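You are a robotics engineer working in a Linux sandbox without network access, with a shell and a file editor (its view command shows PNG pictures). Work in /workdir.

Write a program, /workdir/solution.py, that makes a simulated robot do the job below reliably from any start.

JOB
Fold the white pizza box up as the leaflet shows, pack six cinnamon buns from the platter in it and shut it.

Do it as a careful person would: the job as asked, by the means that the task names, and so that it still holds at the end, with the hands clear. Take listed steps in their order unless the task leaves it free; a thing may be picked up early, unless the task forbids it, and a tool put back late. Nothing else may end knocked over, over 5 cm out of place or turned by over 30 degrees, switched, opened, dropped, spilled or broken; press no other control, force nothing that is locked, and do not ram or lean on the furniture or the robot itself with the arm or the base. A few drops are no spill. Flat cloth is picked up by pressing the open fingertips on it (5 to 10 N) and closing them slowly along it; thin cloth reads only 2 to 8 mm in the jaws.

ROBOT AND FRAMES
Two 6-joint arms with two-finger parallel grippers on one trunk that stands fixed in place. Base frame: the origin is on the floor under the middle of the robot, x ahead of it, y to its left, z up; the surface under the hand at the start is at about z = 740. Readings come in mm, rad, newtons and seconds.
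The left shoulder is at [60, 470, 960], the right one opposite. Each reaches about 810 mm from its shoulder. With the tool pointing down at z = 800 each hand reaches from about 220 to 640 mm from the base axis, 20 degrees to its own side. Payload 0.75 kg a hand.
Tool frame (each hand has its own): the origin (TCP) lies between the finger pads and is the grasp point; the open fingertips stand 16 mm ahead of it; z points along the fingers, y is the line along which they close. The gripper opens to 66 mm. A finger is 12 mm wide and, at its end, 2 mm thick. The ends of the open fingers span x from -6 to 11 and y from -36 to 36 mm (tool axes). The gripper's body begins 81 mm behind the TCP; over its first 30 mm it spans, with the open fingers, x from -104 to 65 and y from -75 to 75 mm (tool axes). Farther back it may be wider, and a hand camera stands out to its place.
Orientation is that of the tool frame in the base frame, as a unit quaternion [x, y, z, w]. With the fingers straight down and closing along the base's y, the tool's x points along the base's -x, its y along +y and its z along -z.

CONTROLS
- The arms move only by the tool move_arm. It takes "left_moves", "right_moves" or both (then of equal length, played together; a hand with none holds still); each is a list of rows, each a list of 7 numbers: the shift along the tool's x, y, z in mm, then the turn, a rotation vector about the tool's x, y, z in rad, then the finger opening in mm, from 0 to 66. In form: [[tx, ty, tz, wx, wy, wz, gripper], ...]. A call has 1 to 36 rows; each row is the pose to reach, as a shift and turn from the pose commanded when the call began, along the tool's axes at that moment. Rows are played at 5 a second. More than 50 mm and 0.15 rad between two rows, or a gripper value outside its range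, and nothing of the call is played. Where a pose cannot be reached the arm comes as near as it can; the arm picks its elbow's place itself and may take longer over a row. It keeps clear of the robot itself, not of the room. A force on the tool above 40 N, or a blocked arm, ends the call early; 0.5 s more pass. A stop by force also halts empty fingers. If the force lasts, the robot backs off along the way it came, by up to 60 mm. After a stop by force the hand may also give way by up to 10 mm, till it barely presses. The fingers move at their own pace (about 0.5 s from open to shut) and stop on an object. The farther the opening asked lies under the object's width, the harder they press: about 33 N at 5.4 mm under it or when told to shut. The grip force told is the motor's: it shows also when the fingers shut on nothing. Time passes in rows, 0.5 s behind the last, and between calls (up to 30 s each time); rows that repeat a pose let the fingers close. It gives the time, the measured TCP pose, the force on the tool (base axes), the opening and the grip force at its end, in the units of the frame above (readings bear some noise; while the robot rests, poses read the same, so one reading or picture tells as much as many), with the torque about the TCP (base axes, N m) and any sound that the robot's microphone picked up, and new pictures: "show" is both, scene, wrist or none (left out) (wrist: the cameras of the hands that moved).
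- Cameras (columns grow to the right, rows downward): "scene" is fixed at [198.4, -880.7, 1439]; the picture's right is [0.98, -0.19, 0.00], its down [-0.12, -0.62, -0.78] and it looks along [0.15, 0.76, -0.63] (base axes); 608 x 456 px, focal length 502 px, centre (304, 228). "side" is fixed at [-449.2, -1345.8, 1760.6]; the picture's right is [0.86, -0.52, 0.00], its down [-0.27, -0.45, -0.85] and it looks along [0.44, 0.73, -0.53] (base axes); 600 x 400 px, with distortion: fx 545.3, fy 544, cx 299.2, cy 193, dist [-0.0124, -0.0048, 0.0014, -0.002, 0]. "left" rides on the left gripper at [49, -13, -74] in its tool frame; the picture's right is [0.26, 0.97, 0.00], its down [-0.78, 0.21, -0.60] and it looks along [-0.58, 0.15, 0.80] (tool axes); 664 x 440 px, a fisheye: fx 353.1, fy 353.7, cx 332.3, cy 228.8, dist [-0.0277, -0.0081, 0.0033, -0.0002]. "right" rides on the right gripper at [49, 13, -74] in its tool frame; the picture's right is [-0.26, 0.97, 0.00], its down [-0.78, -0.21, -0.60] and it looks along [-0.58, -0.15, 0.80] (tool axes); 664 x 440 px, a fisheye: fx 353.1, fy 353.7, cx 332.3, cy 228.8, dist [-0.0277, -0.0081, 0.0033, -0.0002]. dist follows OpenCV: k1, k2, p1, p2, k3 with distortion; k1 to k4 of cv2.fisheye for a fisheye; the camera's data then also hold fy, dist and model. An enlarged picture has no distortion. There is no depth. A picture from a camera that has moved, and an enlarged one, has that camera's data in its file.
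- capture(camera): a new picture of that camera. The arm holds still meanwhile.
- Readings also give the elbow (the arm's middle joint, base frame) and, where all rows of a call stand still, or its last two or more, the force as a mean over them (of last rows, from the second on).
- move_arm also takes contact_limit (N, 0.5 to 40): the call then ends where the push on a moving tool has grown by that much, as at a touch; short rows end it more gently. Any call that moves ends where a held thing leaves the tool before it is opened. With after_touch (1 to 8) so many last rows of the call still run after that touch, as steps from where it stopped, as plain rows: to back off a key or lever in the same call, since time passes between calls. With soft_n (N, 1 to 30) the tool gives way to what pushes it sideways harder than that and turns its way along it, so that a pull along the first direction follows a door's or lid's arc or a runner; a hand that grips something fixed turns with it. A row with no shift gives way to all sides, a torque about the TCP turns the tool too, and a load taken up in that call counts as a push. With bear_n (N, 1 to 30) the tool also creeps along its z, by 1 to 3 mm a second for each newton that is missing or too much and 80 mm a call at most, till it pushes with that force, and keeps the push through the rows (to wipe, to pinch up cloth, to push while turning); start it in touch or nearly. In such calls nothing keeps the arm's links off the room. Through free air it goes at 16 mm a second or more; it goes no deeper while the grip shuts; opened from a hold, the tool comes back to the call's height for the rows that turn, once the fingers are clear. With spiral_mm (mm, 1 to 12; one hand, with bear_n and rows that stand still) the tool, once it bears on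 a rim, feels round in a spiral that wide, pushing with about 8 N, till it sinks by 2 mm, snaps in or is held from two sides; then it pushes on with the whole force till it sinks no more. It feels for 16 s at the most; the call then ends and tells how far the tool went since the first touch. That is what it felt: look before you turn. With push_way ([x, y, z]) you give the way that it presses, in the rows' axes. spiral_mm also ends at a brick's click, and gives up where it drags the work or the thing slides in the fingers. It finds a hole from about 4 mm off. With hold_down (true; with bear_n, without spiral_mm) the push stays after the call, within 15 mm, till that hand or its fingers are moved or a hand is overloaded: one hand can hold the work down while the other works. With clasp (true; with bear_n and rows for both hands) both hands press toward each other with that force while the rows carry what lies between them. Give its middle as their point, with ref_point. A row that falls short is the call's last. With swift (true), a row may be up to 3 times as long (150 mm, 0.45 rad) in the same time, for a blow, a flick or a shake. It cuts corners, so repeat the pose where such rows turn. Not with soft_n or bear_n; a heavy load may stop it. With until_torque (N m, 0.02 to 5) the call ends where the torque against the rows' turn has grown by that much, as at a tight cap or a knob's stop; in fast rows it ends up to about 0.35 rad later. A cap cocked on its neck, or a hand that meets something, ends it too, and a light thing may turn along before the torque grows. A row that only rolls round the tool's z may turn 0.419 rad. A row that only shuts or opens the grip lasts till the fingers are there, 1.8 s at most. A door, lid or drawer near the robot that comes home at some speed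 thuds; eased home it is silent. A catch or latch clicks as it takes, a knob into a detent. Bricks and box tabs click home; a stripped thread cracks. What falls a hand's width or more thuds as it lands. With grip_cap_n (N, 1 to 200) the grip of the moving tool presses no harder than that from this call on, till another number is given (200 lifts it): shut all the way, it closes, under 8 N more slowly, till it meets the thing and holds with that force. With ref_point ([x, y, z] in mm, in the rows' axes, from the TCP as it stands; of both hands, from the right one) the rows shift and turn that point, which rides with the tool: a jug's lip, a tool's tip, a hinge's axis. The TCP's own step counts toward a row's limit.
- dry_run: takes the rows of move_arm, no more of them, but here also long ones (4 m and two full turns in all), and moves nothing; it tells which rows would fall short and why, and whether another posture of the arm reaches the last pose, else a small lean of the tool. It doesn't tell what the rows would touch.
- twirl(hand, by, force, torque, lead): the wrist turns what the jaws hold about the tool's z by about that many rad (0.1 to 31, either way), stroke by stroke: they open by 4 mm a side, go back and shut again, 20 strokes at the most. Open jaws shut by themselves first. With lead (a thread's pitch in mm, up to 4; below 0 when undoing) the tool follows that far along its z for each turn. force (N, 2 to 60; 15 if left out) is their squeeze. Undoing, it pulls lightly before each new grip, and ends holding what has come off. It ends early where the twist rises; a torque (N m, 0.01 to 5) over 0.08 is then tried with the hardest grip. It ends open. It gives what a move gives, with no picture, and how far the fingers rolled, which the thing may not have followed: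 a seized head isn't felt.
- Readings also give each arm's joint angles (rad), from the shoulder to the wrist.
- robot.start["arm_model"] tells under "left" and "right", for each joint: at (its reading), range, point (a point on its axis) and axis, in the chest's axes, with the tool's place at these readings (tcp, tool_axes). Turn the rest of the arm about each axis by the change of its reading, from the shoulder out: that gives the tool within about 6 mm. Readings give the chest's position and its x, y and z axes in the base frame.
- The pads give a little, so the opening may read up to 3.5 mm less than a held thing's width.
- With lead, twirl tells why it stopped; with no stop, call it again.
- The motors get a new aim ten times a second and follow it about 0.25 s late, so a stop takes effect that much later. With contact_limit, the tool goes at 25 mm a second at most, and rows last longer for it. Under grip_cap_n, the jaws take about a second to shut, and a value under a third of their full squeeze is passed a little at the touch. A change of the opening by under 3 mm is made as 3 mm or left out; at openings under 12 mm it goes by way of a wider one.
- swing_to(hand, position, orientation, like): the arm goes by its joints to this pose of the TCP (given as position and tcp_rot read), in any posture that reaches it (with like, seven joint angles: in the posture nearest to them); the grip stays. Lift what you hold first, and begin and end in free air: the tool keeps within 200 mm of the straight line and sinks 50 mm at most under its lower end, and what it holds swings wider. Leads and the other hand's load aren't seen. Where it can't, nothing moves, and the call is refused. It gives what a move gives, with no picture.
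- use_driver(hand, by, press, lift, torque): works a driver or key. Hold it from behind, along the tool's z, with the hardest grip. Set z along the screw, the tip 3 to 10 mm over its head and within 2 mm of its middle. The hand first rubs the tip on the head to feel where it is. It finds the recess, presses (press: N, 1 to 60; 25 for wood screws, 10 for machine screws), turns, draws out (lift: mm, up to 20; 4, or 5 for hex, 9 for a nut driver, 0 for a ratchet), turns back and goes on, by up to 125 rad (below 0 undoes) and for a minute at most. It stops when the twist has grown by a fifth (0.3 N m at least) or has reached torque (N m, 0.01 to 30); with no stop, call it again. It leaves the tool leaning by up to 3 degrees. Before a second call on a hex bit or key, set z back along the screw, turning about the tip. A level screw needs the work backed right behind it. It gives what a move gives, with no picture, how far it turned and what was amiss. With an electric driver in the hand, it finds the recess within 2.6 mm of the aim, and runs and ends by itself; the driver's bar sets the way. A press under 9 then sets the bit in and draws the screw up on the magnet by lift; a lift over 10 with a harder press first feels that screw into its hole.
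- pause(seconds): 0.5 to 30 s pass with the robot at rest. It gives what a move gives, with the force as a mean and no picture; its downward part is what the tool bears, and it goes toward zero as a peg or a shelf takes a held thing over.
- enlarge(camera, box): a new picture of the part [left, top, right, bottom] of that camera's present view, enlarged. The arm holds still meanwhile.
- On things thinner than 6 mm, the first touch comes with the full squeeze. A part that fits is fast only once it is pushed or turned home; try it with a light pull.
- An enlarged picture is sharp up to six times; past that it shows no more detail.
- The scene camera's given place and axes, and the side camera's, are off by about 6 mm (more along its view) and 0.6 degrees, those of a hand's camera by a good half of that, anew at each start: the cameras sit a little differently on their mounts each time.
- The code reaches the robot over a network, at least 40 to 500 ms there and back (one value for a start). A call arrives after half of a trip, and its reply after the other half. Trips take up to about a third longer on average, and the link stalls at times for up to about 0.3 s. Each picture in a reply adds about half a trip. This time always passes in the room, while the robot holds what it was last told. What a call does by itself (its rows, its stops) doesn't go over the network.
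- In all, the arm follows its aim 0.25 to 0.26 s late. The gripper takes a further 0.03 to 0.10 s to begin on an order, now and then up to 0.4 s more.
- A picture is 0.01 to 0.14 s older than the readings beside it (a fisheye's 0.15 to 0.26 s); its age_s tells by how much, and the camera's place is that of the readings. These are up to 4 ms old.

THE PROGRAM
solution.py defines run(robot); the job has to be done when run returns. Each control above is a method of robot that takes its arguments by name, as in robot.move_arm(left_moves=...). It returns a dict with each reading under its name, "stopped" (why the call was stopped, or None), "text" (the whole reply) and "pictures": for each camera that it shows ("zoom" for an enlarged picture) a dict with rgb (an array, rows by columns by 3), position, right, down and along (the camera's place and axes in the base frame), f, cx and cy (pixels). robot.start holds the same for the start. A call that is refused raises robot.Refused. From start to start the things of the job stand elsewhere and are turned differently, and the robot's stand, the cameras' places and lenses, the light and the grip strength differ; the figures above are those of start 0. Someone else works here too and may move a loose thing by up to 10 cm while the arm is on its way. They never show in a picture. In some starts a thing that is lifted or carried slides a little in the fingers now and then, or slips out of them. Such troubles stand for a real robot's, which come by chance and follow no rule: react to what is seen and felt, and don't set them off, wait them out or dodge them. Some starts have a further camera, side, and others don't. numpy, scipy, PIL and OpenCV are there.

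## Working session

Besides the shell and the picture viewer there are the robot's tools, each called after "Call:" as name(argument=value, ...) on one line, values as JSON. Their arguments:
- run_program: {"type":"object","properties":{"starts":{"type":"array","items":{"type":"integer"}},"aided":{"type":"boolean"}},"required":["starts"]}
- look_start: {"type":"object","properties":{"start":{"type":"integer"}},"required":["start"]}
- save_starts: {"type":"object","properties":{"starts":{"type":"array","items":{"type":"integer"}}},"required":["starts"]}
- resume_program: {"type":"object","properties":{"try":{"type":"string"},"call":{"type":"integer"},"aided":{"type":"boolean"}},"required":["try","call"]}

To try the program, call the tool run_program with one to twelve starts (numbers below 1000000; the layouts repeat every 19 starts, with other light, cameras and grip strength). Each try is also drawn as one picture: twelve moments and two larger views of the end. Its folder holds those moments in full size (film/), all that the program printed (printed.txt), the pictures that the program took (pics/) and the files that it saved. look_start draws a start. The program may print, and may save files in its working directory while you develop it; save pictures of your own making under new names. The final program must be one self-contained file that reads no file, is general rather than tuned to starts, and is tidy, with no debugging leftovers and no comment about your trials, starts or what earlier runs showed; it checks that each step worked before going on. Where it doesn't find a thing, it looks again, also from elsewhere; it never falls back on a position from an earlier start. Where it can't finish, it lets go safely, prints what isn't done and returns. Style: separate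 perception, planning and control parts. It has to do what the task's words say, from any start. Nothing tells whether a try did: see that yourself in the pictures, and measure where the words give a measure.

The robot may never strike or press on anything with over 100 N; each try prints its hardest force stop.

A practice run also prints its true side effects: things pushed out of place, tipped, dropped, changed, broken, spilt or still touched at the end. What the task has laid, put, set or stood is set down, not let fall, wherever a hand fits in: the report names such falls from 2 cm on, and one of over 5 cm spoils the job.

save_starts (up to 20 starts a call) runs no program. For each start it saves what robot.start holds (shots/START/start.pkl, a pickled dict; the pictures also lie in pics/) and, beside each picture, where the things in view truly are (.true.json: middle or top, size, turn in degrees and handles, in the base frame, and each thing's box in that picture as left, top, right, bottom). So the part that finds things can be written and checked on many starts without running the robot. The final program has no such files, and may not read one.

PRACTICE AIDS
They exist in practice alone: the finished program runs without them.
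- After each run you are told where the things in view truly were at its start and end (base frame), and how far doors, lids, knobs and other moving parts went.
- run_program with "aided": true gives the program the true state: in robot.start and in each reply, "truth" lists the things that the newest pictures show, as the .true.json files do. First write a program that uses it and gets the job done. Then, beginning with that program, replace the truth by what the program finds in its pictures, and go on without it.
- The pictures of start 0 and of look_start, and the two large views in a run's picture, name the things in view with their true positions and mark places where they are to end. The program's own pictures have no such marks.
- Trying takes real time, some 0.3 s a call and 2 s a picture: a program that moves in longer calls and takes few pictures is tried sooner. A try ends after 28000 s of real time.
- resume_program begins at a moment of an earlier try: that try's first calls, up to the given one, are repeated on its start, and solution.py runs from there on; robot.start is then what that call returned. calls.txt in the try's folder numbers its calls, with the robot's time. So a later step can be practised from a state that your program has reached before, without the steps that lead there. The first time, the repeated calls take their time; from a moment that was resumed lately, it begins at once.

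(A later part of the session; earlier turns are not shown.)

```bash
cd /workdir && cat src/e_job.py; cat runs/122_*/log.txt | cut -c1-220 | head -60
```

```text
# ======================================================================================
# The job
# ======================================================================================

BUN_VIEWS = ((-30, 300), (-75, 280), (-110, 330), (0, 420))     # yaws and heights; the fingers hide some of each view


class Job:
    def __init__(self, robot):
        self.robot, self.left, self.right = robot, Arm(robot, "left"), Arm(robot, "right")
        self.left.other, self.right.other = self.right, self.left
        self.box, self.frame, self.room = Box(0, 0, 0), None, None

    def steps(self):
        return [("find the blank", self.survey),
                ("clear the blank", self.clear_blank),
                ("fold the sides up", lambda: self.each(self.fold, SIDES, self.poses_of(*FRONT_EARS))),
                ("turn the front ears in", lambda: self.each(self.fold_front_ear, FRONT_EARS)),
                ("crease the inner wall", lambda: self.fold(ROLL)),
                ("crease the front wall", lambda: self.fold(FRONT_WALL)),
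                ("lock the front wall", self.lock_front_wall),
                ("turn the back ears in", lambda: self.each(self.fold_back_ear, BACK_EARS)),
                ("fold the lid's wings", lambda: self.each(self.fold, WINGS)),
                ("fold the lid's flap", lambda: self.fold(FLAP)),
                ("raise the back wall", self.raise_back_wall),
                ("pack the buns", self.pack),
                ("shut the lid", self.shut)]

    def persist(self, step):
        """Do a step, and begin it anew if a hand is stopped on the way."""
        for _ in range(3):
            try:
                return step()
            except Stopped as stop:
                why = stop
                self.retire()
        raise Failed(f"a hand was stopped again and again ({why})")

    def retire(self):
        """Let go, and take both hands away from the work, the higher one first."""
        for arm in sorted((self.left, self.right), key=lambda arm: -arm.pose[2, 3]):
            with contextlib.suppress(Stopped):
                arm.grip(min(OPEN, arm.gap + 16))
                self.park(arm)

    # ---- Looking

    def park(self, arm):
        lift_clear(arm, 200)
        arm.travel(PARKED[arm.side], OPEN)

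    def fixed_pictures(self):
        for camera in ("scene", "side"):
            if camera in self.robot.start["pictures"]:
                yield Picture(self.robot.capture(camera=camera)["pictures"][camera])

    def survey(self):
        """Find the blank, calibrate both arms on it, and map what else stands on the table."""
        self.park(self.left)
        for _ in range(4):
            pictures = itertools.chain(self.fixed_pictures(), [self.right.picture()])
            self.box = max((find_blank(picture, self.box) for picture in pictures), key=lambda found: found[1])[0]
            shots = {arm: [] for arm in (self.left, self.right)}
            for arm in (self.right, self.left):
                for view in calibration_views(arm, self.box):
                    arm.travel(view, OPEN)
                    shots[arm].append(arm.capture())
                self.park(arm)
            shots[self.left].append(self.left.capture())
            if self.calibrate_on(shots):
                pictures = [arm.picture(*shot) for arm in shots for shot in shots[arm]]
                self.room = Room(standing_things(pictures, self.box), self.look_for_platter())
                return self.park(self.left)
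        raise Failed("the flat blank was not found")

    def calibrate_on(self, shots):
        sightings = []
        for arm in shots:
            for data, joints in shots[arm]:
                picture = arm.picture(data, joints)
                covariance = sight_blank(picture, self.box)
                if covariance is not None:
                    sightings.append((arm, joints, np.linalg.inv(self.box.frame) @ picture.place, covariance))
        if any(sum(sighting[0] is arm for sighting in sightings) < 4 for arm in shots):
            return False
        fingers = {arm: sight_fingers([data for data, _ in shots[arm]], arm.given_mount, arm.gap) for arm in shots}
        self.box, misfits = calibrate(list(shots), sightings, fingers, self.box)
        self.frame = self.box.frame
        return misfits.max() < 4

    def look_for_platter(self):
        lift_clear(self.left)
        for x, y in ((300, 130), (380, 130), (320, 240), (330, 30)):
            self.left.travel(pose([x, y, 1030], DOWN), OPEN)
            platter = find_platter(self.left.picture())
            if platter is not None:
                return platter
        raise Failed("the platter was not found")

    def hover(self, arm, spot=(0, -20, 0), yaw=None, height=290, ahead=14):
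        """Bring a hand's camera over a spot of the box."""
        yaw = (90 if arm is self.right else -60) if yaw is None else yaw
        lift_clear(arm)
        arm.travel(view_pose(arm, carry(self.box.frame, spot), rot_z(yaw) @ DOWN, height, ahead), OPEN)

    def pictures(self, arm):
        """The hand's picture. The right one's comes with the left one's, if that hand is parked."""
        parked = np.linalg.norm(self.left.pose[:3, 3] - PARKED["left"][:3, 3]) < 20
        return [arm.picture()] + ([self.left.picture()] if arm is self.right and parked else [])

    def look(self, arm, worked=()):
        """Bring the box up to date from where the hand is, or else from farther off. Returns the hand's picture."""
        pictures = self.pictures(arm)
        found = track_box(pictures, self.box, worked)
        spot = self.box.moved(0, 0, 0).corners(worked or ["base"]).mean(0) * [0.7, 0.7, 0]
        for share, yaw, height in ((1, None, 320), (0, None, 420), (1, 0, 380), (0, 40 if arm is self.right else -100, 380)):
            if found is None:
                self.hover(arm, share * spot, yaw, height, 20)
                pictures = self.pictures(arm)
                found = (track_box(pictures, self.box, worked, 40, 12)
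                         or track_box(pictures, search_place(pictures, self.box, PANELS, 120, 24, 12), worked)
                         or track_box(pictures[:1], find_blank(pictures[0], self.box)[0], worked, 40, 12))
        if found is None:
            raise Failed("the box was lost from sight")
        self.box, self.frame = found
        return pictures[0]

    # ---- Placing the box

    @contextlib.contextmanager
    def working(self, arm):
        """However a move at the box ends, the hand comes clear of it."""
        with contextlib.suppress(Stopped):
            yield
        lift_clear(arm)

    def poses_of(self, *parts):
        return [(self.right, tool) for part in parts for tool in part.key_poses()]

    def make_room(self, hands, later=()):
        """Slide the box until the hands' poses are within reach and clear of everything. True if it was moved."""
        for attempt in range(5):
            if self.room.margin(self.box, hands) > 5:
                break
            movers = [(None, DRAG)] + [(side, handle(side)) for side in ("left side", "right side")
                                       if self.box.angles[side] > 60
                                       and self.room.margin(self.box, [(self.right, handle(side))]) > -3]
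            options = [(*self.room.best_place(self.box, hands, (self.right, tool), bool(side), later), side)
                       for side, tool in movers]
            goal, _, side = max(options, key=lambda option: option[1] + 3 * bool(option[2]))
            shift = np.array([goal.x - self.box.x, goal.y - self.box.y])
            if np.linalg.norm(shift) < 4 and abs(goal.yaw - self.box.yaw) < 2:
                break
            with self.working(self.right):
                if side:
                    slide_by_side(self.right, side, self.frame, goal.frame)
                else:
                    drag(self.right, self.frame, shift)
            self.box = goal
            self.hover(self.right)
            self.look(self.right)
        if self.room.margin(self.box, hands) < -12:
            raise Failed("there is no room to work on the box")
        return attempt > 0

    # ---- Folding

    def look_at_crease(self, crease, worked=()):
        """The hand is turned as it will work, so that its own errors are the same in both."""
        arm, tool = self.right, self.frame @ crease.hand(0, 0, 0)
        lift_clear(arm)
        arm.travel(view_pose(arm, tool[:3, 3], tool[:3, :3], 280, 22), OPEN)
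        self.look(arm, worked)

    def fold(self, crease, later=()):
        """Work a crease until its flap stays up."""
        arm, folded_over, hovering = self.right, 0, False
        for _ in range(10):
            if crease.angle(self.box) > crease.goal - 3 * max(0, folded_over - 1):
                return
            if self.make_room(self.poses_of(crease), later) or not hovering:
                self.look_at_crease(crease)
            pinch = Pinch(arm, self.frame, crease, self.box)
            with self.working(arm):
                arm.travel(raised(pinch.hand(pinch.tilt, pinch.gap), 75), pinch.gap)
                pinch.run()
            self.look_at_crease(crease, [crease.name])
            folded_over, hovering = folded_over + pinch.folds_over, True
        raise Failed(f"the {crease.name} would not stay up")

    def fold_front_ear(self, ear, later):
        arm = self.right
        for attempt in range(6):
            if self.box.angles[ear.name] > 74 - 2 * attempt:
                return
            if self.box.angles[ear.name] < 30 and self.box.angles[ear.side.name] < 76:
                self.fold(ear.side)
            self.make_room(self.poses_of(ear), later)
            self.hover(arm, ear.middle, 0, 230)
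            self.look(arm)
            with self.working(arm):
                sweep_ear(arm, self.frame, ear)
            self.box = self.box.bent({ear.side.name: ear.SIDE_AFTER})
            self.hover(arm, ear.middle, 0, 230)
            self.look(arm, [ear.name])
        raise Failed(f"the {ear.name} would not stay in")

    def fold_back_ear(self, ear, later):
        """An ear that stays much short of square would jam the back wall."""
        for attempt in range(4):
            if self.box.angles[ear.name] > 87 - 2 * attempt:
                return
            self.make_room([(self.left, ear.HOLD)] + self.poses_of(ear), later)
            self.hover(self.right, (0, -60, 0), 0)
            self.look(self.right)
            with self.working(self.left), self.working(self.right):
                hold_down(self.left, self.frame @ ear.HOLD)
                sweep_back_ear(self.right, self.frame, ear, 162 if attempt else 157)
            self.park(self.left)
            self.box = self.box.bent({ear.name: 92.0})
            self.hover(self.right, (0, -60, 0), 0)
            self.look(self.right, [ear.name])
        raise Failed(f"the {ear.name} would not stay in")

    def each(self, step, parts, later=()):
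        """Do a step for a pair of parts, first for the one at which there is more room, here or else after a slide."""
        def room_at(part):
            hands = self.poses_of(part)
            elsewhere = self.room.best_place(self.box, hands, (self.right, DRAG), False)[0]
            return max(self.room.margin(self.box, hands), min(self.room.margin(elsewhere, hands), 15) / 3)

        first, second = sorted(parts, key=room_at, reverse=True)
        step(first, self.poses_of(second) + list(later))
        step(second, later)

    def square_sides(self):
        for side in SIDES:
            if self.box.angles[side.name] < 80:
                self.make_room([(self.right, handle(side.name))])
                self.hover(self.right)
                self.look(self.right)
                with self.working(self.right):
                    square_side(self.right, side.name, self.frame)
                self.box = self.box.bent({side.name: max(self.box.angles[side.name], 82)})

    def roll_front_wall(self):
        """One go at the front wall, with both hands."""
        left, right = self.left, self.right
        hold_down(right, self.frame @ RollOver.HOLD, 10)
        left.travel(view_pose(left, carry(self.box.frame, [0, 110, 0]), rot_z(-70) @ DOWN, 240, 30), OPEN)
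        self.look(left)
        lock, clicked = WallLock(left, right, self.frame), False
        try:
            lock.stand_up(self.box.angles["front wall"])
            lock.square_sides()
            if lock.roll():
                self.box = self.box.bent(RollOver.ROLLED)
                lock.steady()
                for shift in (0, 3, -3):
                    self.hover(right, (40, -20, 0))
                    self.look(right)
                    ridge = RollOver.on_ridge(RollOver.RIDGE + shift, left.tips_in(self.frame)[0])
                    clicked = lock.seat(self.frame @ ridge)
                    if clicked:
                        break
        finally:
            self.box = self.box.bent(LOCKED) if clicked else RollOver.sprung(self.box)
            lock.let_go()

    def is_locked(self):
        self.hover(self.right, (0, 20, 0), None, 320, 18)
        self.look(self.right, ["front wall"])
        return abs(self.box.angles["front wall"] - 90) < 7

    def lock_front_wall(self):
        attempts = 0
        while not self.is_locked():
            attempts += 1
            if attempts > 6:
                raise Failed("the front wall would not lock")
            self.square_sides()
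            self.make_room(RollOver.key_poses(self.left, self.right))
            self.hover(self.right)
            self.look(self.right)
            with self.working(self.left), self.working(self.right):
                self.roll_front_wall()
            self.park(self.left)
        self.box = self.box.bent(LOCKED)

    def look_at_lid(self):
        self.hover(self.right, (0, -150, 0), 0, 400)
        self.look(self.right, ["back wall"])

    def lift_lid(self, opening):
        with self.working(self.left):
            hold_front_wall(self.left, self.frame)
            with contextlib.suppress(Stopped):
                carry_lid(self.right, [self.frame @ tool for tool in Lid.raising(self.box)], opening)
            lift_clear(self.right, 260)
        self.park(self.left)

    def raise_back_wall(self):
        for _ in range(3):
            self.make_room(Lid.key_poses(self.left, self.right) + [(self.left, tool) for tool in Packing.key_poses()])
            self.hover(self.right, (0, -150, 0), 0)
            self.look(self.right)
            self.lift_lid(30)
            self.box = self.box.bent(Lid.RAISED)
            self.look_at_lid()
            if self.box.angles["back wall"] > 14:
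                return
            self.each(self.fold_back_ear, BACK_EARS)
        raise Failed("the back wall would not stay up")

    # ---- The buns

    def buns_in(self, picture, least=BUN_LIKE):
        """The buns that a picture shows on the platter, on the card and on the table, as points under their middles."""
        found = []
        for floor in (PLATTER_TOP, TABLE + CARD / 2):
            buns = find_buns(picture, floor, least)
            on_platter = platter_holds(self.room.platter, buns)
            found += [[*bun, floor] for bun in buns[on_platter == (floor == PLATTER_TOP)]]
        return np.reshape(found, (-1, 3))

    def loose_buns(self, expected=1):
        """The buns on and about the platter, from as many views as it takes to see the expected number."""
        loose = np.empty((0, 3))
        for yaw, height in BUN_VIEWS:
            lift_clear(self.left)
            self.left.travel(view_pose(self.left, self.room.platter[:3, 3], rot_z(yaw) @ DOWN, height, 22), OPEN)
            buns = self.buns_in(self.left.picture(), SURELY_A_BUN)
            loose = merge_buns(loose, buns[(buns[:, 2] == PLATTER_TOP) | ~self.box.is_near(buns, 0)])
            if len(loose) >= expected:
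                break
        return loose

    def packed_buns(self, expected):
        """The (u, v) of the buns in the box, from as many views as it takes to see the expected number."""
        packed = np.empty((0, 2))
        for yaw, height in BUN_VIEWS:
            self.hover(self.left, (0, 0, 0), yaw, height, 24)
            buns = self.buns_in(self.look(self.left))
            buns = carry(np.linalg.inv(self.frame), buns)[:, :2]
            packed = merge_buns(packed, buns[np.all(abs(buns) < (HALF_WIDTH, HALF_DEPTH), 1)])
            if len(packed) >= expected:
                break
        return packed

    def close_in_on(self, bun, buns):
        """Bring the left hand's fingertips just over one of the buns, aiming anew on the way.

        Returns the grasp and its lean, or None if the bun is no longer there.
        """
        arm = self.left
        yaw, lean = Packing.grasp(arm, bun, buns[np.any(buns != bun, 1), :2])
        lift_clear(arm)
        for distance, tolerance in ((110, 22), (40, 12)):
            arm.travel(Packing.hand(bun, yaw, lean) @ pose([0, 0, -distance]), OPEN)
            arm.settle(2, Arm.FREE_TRIM, 1)
            bun = next((seen for seen in self.buns_in(arm.picture()) if np.linalg.norm(seen - bun) < tolerance), None)
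            if bun is None:
                return None
        return Packing.hand(bun, yaw, lean), lean

    def stray_buns(self):
        for yaw in (90, 20):
            self.hover(self.right, (0, 20, 0), yaw, 340)
            buns = self.buns_in(self.look(self.right), SURELY_A_BUN)
            strays = buns[(buns[:, 2] < PLATTER_TOP) & self.box.is_near(buns, 60)]
            if len(strays):
                break
        return strays

    def clear_blank(self):
        """Put any bun that lies on the blank, or close to it, back on the platter."""
        arm = self.left
        for _ in range(6):
            strays = self.stray_buns()
            if not len(strays):
                return
            self.park(self.right)
            others = self.loose_buns(BUNS - len(strays))[:, :2]
            spot = Packing.free_spot(self.room.platter, others)
            aimed = self.close_in_on(strays[0], strays)
            if aimed:
                with self.working(arm):
                    move_bun(arm, aimed[0], Packing.hand(spot, *Packing.grasp(arm, spot, others, [aimed[1]])))
            self.park(arm)
        raise Failed("the blank could not be cleared")

    def pack(self):
        arm, count, expected, misses = self.left, -1, 0, 0
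        self.park(self.right)
        while misses < 8:
            packed = self.packed_buns(expected)
            count, misses = (len(packed), 0) if len(packed) > count else (count, misses + 1)
            if count >= BUNS:
                return
            if misses or not expected:
                with contextlib.suppress(Failed):
                    self.room.set_platter(self.look_for_platter())
            loose = self.loose_buns()
            aimed = self.close_in_on(Packing.next_bun(arm, loose, misses), loose) if len(loose) else None
            expected = len(packed) + bool(aimed)
            if aimed:
                with self.working(arm):
                    move_bun(arm, aimed[0], Packing.next_place(arm, self.frame, packed, aimed[1]))
        raise Failed(f"only {count} buns could be packed")

    # ---- Shutting

    def face_front_wall(self, yaw=-95, lean=12):
        """Bring the left hand's camera before the box, where the lid is never in its way."""
        lift_clear(self.left)
        self.left.travel(view_pose(self.left, self.box.frame[:3, 3], rot_x(-lean) @ rot_z(yaw) @ DOWN, 300, 22), OPEN)

    def is_shut(self):
        for view in ((-100, 20), (-80, 5)):
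            self.face_front_wall(*view)
            self.left.wait(3)
            picture = self.left.picture()
            found = track_box([picture], self.box.bent(Lid.SHUT), ["lid"])
            if found and not self.box.is_near(self.buns_in(picture), 0).any():
                self.box = found[0]
                return lid_is_down(picture, *found)
        return False

    def first_frames(self):
        """The frames in which the left and the right hand will meet the box."""
        self.face_front_wall()
        self.look(self.left, ["back wall"])
        left_frame = self.frame
        self.look_at_lid()
        return left_frame, self.frame

    def find_lid(self):
        self.park(self.left)
        self.hover(self.right, (0, -40, 0), None, 380)
        self.box = likeliest(self.pictures(self.right), [self.box.bent(state) for state in Lid.OPEN_STATES])
        self.look(self.right)

    def frames_anew(self):
        """The same after a go that has failed: the lid may stand anyhow, and the box may have slid."""
        self.find_lid()
        if Lid.needs_raising(self.box):
            self.lift_lid(OPEN)
            self.find_lid()
        box, right_frame = self.box, self.frame
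        self.park(self.right)
        self.face_front_wall()
        self.look(self.left)
        self.box = box
        return self.frame, right_frame

    def shut(self):
        for attempt in range(5):
            shutting = Shutting(self.left, self.right, *(self.frames_anew() if attempt else self.first_frames()))
            with self.working(self.left):
                with contextlib.suppress(Stopped):
                    if self.box.lid_is_low or shutting.tuck(self.box):
                        shutting.press_home()
                lift_clear(self.right, 260)
            if self.is_shut():
                return
        raise Failed("the lid would not stay shut")


def run(robot):
    job = Job(robot)
    steps = job.steps()
    try:
        while steps:
            job.persist(steps[0][1])
            print("Done:", steps.pop(0)[0])
    except (Failed, robot.Refused) as why:
        print(f"Not done: {', '.join(name for name, _ in steps)}; {why}")
    job.retire()
scene [324 -88 741 0 t0] fw 90 iw 96 lf 41 lfe 90 ls 89 rbe 86 rs 89 wt 83
left [324 -88 741 0 t0] fw 90 iw 96 lf 41 lfe 90 ls 89 rbe 86 rs 89 wt 83
look 9 r t1688 [324 -88 0] d1,3,1 z0.5 a0.0,0.1 bw 28/29
   row 8 lean 25 r t1708 e1,-1,-1 F-6,-6,2 g 2.3 15.1 [324 -88 741 0 t0] fw 90 iw 96 lf 88 llw 94 rfe 91 rlw 90 wt 83
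   row 16 lean 56 r t1710 e1,-6,-1 F-4,-9,6 g 2.2 14.9 [324 -88 741 0 t0] fw 90 iw 96 lf 125 llw 94 rfe 91 rlw 90 wt 83
   row 24 lean 16 r t1713 e1,0,-1 F6,4,-1 g 2.2 15.1 [324 -88 741 0 t0] fw 90 iw 96 lf 84 llw 94 ls 89 rfe 91 wt 83
   row 32 lean -12 r t1715 e-1,4,0 F-1,2,-2 g 2.2 14.8 [324 -89 742 0 t0] fw 90 iw 96 lf 50 llw 94 ls 89 rfe 90 wt 83
   row 40 lean 16 r t1717 e0,3,-2 F-8,-5,-5 g 2.2 15.0 [324 -89 742 0 t1] fw 90 iw 96 l 2 lf 41 llw 94 ls 89 rfe 91 wt 83
   row 48 lean 39 r t1719 e2,-2,-4 F-10,-15,-4 g 2.2 15.3 [325 -89 742 0 t0] fw 90 iw 96 l 6 lf 35 ls 89 rfe 90 rs 89 wt 83
  OOR 24 right hand out of reach, approached as far as the arm can:row 2 (row 2: joint 5 at its end (1 is at the shoulder); short by 11.0 mm and 0.035 rad)
  OOR 25 right hand out of reach, approached as far as the arm can:row 1 (row 1: joint 5 at its end (1 is at the shoulder); short by 27.0 mm and 0.017 rad)
look 32 r t1730 [324 -74 1] d-1,3,1 z0.7 a0.0,0.1 bw 29/31
[323.4 -70.9 1.5] bw 29 fw 90 iw 96 lbe 90 lf 51 lfe 90 llw 95 ls 89 rbe 86 rfe 90 rlw 90 rs 89 wt 83
   LOST 37
   miss l -2,5,10
look 40 l t1745 [324 -74 1] d-0,5,0 z1.0 a0.0,-0.0 
look 43 r t1749 [324 -74 1] d0,5,1 z0.4 a0.0,0.0 
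    lead 56 to 118,175 L 121,175 121,175 R -36,86 -83,47 F1,-6 y-72 yaw0 bw 90 l 58 lf 52 t0
  swing_over None l t1776 e0,-0,-1 F1,1,-6 g 0.0 19.1 [323 -72 741 0 t0] bw 90 l 58 lbe 90 lf 52 llw 94 ls 89 rbe 90 rlw 90
  backstop uvh 1,-87,47 r t1773 e1,0,0 F-4,-10,5 g 61.5 1.1 [324 -74 741 1 t0] bw 90 fw 90 iw 96 l 57 lbe 90 lf 52 rfe 90 wt 84
    lead 57 to 74,152 L 75,152 42,182 R -36,86 -83,47 F9,2 y-72 yaw0 bw 90 l 58 lf 52 t0
    lead 59 to 72,126 L 74,125 41,154 R -37,86 -84,47 F7,4 y-71 yaw0 bw 90 l 58 lf 77 t0
  bend_flap 126.3429375023615 l t1781 e1,-0,-2 F-5,7,4 g 44.3 0.5 [323 -71 741 0 t0] bw 90 iw 96 l 58 lbe 90 lf 77 llw 94 rbe 90 wt 83
    lead 60 to 72,100 L 72,101 39,131 R -37,86 -84,47 F-0,5 y-71 yaw0 bw 90 l 58 lf 101 t0
    lead 61 to 72,82 L 74,83 51,103 R -37,86 -84,47 F2,5 y-71 yaw0 bw 90 l 70 lf 106 t0
    lead 62 to 72,66 L 75,66 52,87 R -37,86 -84,47 F2,5 y-71 yaw0 bw 90 l 77 lf 109 t0
    lead 63 to 74,66 L 78,67 48,77 R -37,86 -84,47 F16,4 y-71 yaw0 bw 90 l 81 lf 106 t0
    lead 64 to 46,77 L 100,58 46,78 R -37,86 -84,47 F-12,-3 y-71 yaw0 bw 90 l 81 lf 96 t0
  tuck True l t1789 e-1,-2,0 F5,-12,-3 g 57.8 0.5 [323 -71 741 0 t0] bw 90 fw 90 iw 96 l 81 lbe 90 lf 96 rbe 90 wt 83
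    lead 65 to 48,67 L 103,46 48,66 R -38,86 -85,47 F-2,5 y-70 yaw0 bw 90 l 86 lf 94 t0
    lead 66 to 50,62 L 104,42 49,62 R -38,86 -85,47 F-3,4 y-70 yaw0 bw 90 l 87 lf 93 t0
    lead 69 to 50,58 L 104,37 50,56 R -62,192 -109,153 F-1,4 y-70 yaw0 bw 90 l 90 lf 90 t0
  press_home None l t1796 e2,-1,-0 F0,-1,-7 g 57.7 0.1 [323 -70 741 0 t0] fw 90 iw 96 l 90 lf 90 llw 94 ls 89 rfe 90 wt 83
is_shut True 91+83 [323 -70 741 0 t0] bw 90 fw 90 iw 96 l 90 lbe 90 lf 90 wt 83
```

```bash
cd /workdir && grep -l "joint 5" runs/1[01]*/log.txt | head -40; grep -h -A1 "joint 5" runs/1[01]*/log.txt | cut -c1-200 | head -30; grep -h "  raised" runs/11[01]*/log.txt | cut -c1-100 | head -30
```

```text
runs/111_start219/log.txt
  OOR 812 right hand out of reach, approached as far as the arm can:row 20 (row 20: joint 5 at its end (1 is at the shoulder); short by 7.0 mm and 0.035 rad)
  OOR 814 right hand out of reach, approached as far as the arm can:row 1 (row 1: joint 5 at its end (1 is at the shoulder); short by 22.0 mm and 0.035 rad)
  OOR 815 right hand out of reach, approached as far as the arm can:row 1 (row 1: joint 5 at its end (1 is at the shoulder); short by 25.0 mm and 0.017 rad)
look 822 r t1374 [324 -73 0] d-1,4,1 z0.9 a0.0,0.1 
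  raised r t1641 e1,4,1 F1,0,-5 g 36.4 0.0 [310 -94 741 1 t0] fw 90 iw 97 lf 56 lfe 90 ls 89 rfe 90 
  raised r t1372 e0,-0,-0 F1,0,-4 g 36.3 0.0 [319 -95 742 1 t0] fw 90 iw 98 lf 43 lfe 90 ls 89 rfe 9
  raised r t1224 e2,0,-1 F0,0,-7 g 36.3 0.1 [315 -109 741 4 t0] fw 90 iw 99 lf 42 lfe 90 ls 89 rfe 9
  raised r t1274 e1,-1,0 F-0,-1,-5 g 36.3 0.1 [317 -96 741 0 t0] fw 90 iw 96 lf 43 lfe 90 ls 89 rfe 
  raised r t1381 e-0,1,2 F-1,-0,-6 g 36.4 0.0 [321 -108 741 7 t0] fw 90 iw 97 lf 41 lfe 90 ls 89 rfe
  raised r t1266 e1,0,4 F0,-1,-5 g 36.2 0.1 [326 -91 742 16 t0] fw 90 iw 96 lf 42 lfe 90 ls 89 rfe 9
  raised r t1360 e-1,1,-0 F0,-0,-6 g 36.2 0.1 [314 -98 742 4 t0] fw 90 iw 97 lf 43 lfe 90 ls 89 rfe 
  raised r t1406 e2,-1,-1 F0,-1,-6 g 36.3 0.1 [321 -97 742 1 t0] fw 90 iw 96 lf 43 lfe 90 ls 89 rfe 
  raised r t1435 e1,0,4 F0,-2,-5 g 36.3 0.0 [313 -100 741 7 t0] fw 90 iw 94 lfe 90 ls 89 rfe 90 rs 8
  raised r t1310 e1,0,-1 F0,-1,-5 g 36.2 0.2 [329 -92 741 8 t0] fw 90 iw 97 lf 42 lfe 91 ls 89 rfe 9
  raised r t1422 e-1,1,-0 F-0,-1,-6 g 36.3 0.1 [321 -104 742 5 t0] fw 90 iw 97 lf 41 lfe 90 ls 89 rf
  raised r t1340 e-1,0,-0 F0,-1,-5 g 36.4 0.0 [318 -99 741 5 t0] fw 90 iw 98 lf 42 lfe 90 ls 89 rfe 
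  raised r t1564 e1,-1,-1 F1,0,-5 g 36.3 0.1 [317 -100 741 1 t0] fw 90 iw 96 lf 42 lfe 90 ls 89 rfe 
  raised r t1931 e-0,-2,-1 F-6,-10,-2 g 36.3 0.0 [314 -92 741 1 t0] fw 90 iw 96 lf 58 lfe 90 ls 89 r
  raised r t1325 e-1,0,1 F-1,-0,-6 g 36.3 0.1 [310 -109 741 4 t0] fw 90 iw 95 lf 41 lfe 90 ls 89 rfe
  raised r t1685 e1,-1,-2 F-7,-11,-3 g 35.4 0.0 [312 -111 741 5 t0] fw 90 iw 95 lf 47 lfe 90 ls 89 r
  raised r t1840 e-1,-1,0 F-7,-11,-3 g 36.6 0.0 [314 -104 741 4 t0] fw 90 iw 95 lf 50 lfe 90 ls 89 r
  raised r t1972 e-1,0,2 F-7,-12,-3 g 36.3 0.0 [312 -96 741 5 t0] fw 90 iw 95 lf 52 lfe 90 ls 89 rfe
  raised r t2103 e0,1,1 F-8,-12,-3 g 36.3 0.1 [309 -88 741 5 t0] fw 90 iw 95 lf 53 lfe 90 ls 89 rfe 
  raised r t1258 e-0,1,0 F0,-1,-6 g 36.3 0.0 [317 -95 741 1 t0] fw 90 iw 98 lf 43 lfe 90 ls 89 rfe 9
  raised r t1585 e0,-0,0 F-6,-11,-4 g 35.6 0.0 [318 -96 741 1 t0] fw 90 iw 98 lf 49 lfe 90 ls 89 rfe
  raised r t1780 e-0,-0,-1 F-7,-12,-2 g 36.4 0.0 [324 -78 741 8 t0] fw 90 iw 93 lf 52 lfe 90 ls 89 r
  raised r t1910 e-1,-0,-1 F-7,-12,-1 g 36.3 0.1 [322 -70 741 10 t0] fw 90 iw 93 lf 54 lfe 90 ls 89 
  raised r t1267 e-1,-1,0 F0,-1,-6 g 36.2 0.0 [329 -92 741 17 t0] fw 90 iw 95 lf 45 lfe 90 ls 90 rfe
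  raised r t1650 e-0,-0,1 F-7,-12,-2 g 36.5 0.0 [334 -95 741 17 t0] fw 90 iw 92 lf 48 lfe 90 ls 90 r
  raised r t1410 e-0,1,1 F-0,0,-5 g 36.5 0.1 [324 -94 741 8 t0] fw 90 iw 96 lf 47 lfe 90 ls 89 rfe 9
  raised r t1784 e-1,1,0 F-7,-11,-3 g 36.5 0.0 [321 -85 741 8 t0] fw 90 iw 96 lf 57 lfe 90 ls 89 rfe
  raised r t1923 e-0,-1,-2 F0,-0,-6 g 36.5 0.1 [321 -95 741 7 t0] fw 90 iw 93 lf 49 lfe 90 ls 89 rfe
  raised r t1492 e-0,-3,4 F1,-1,-5 g 36.2 0.0 [324 -89 741 4 t0] fw 90 iw 98 lf 56 lfe 90 ls 89 rfe 
  raised r t1872 e-3,1,0 F-7,-11,-3 g 36.4 0.0 [328 -95 741 4 t0] fw 90 iw 98 lf 58 lfe 90 ls 89 rfe
```

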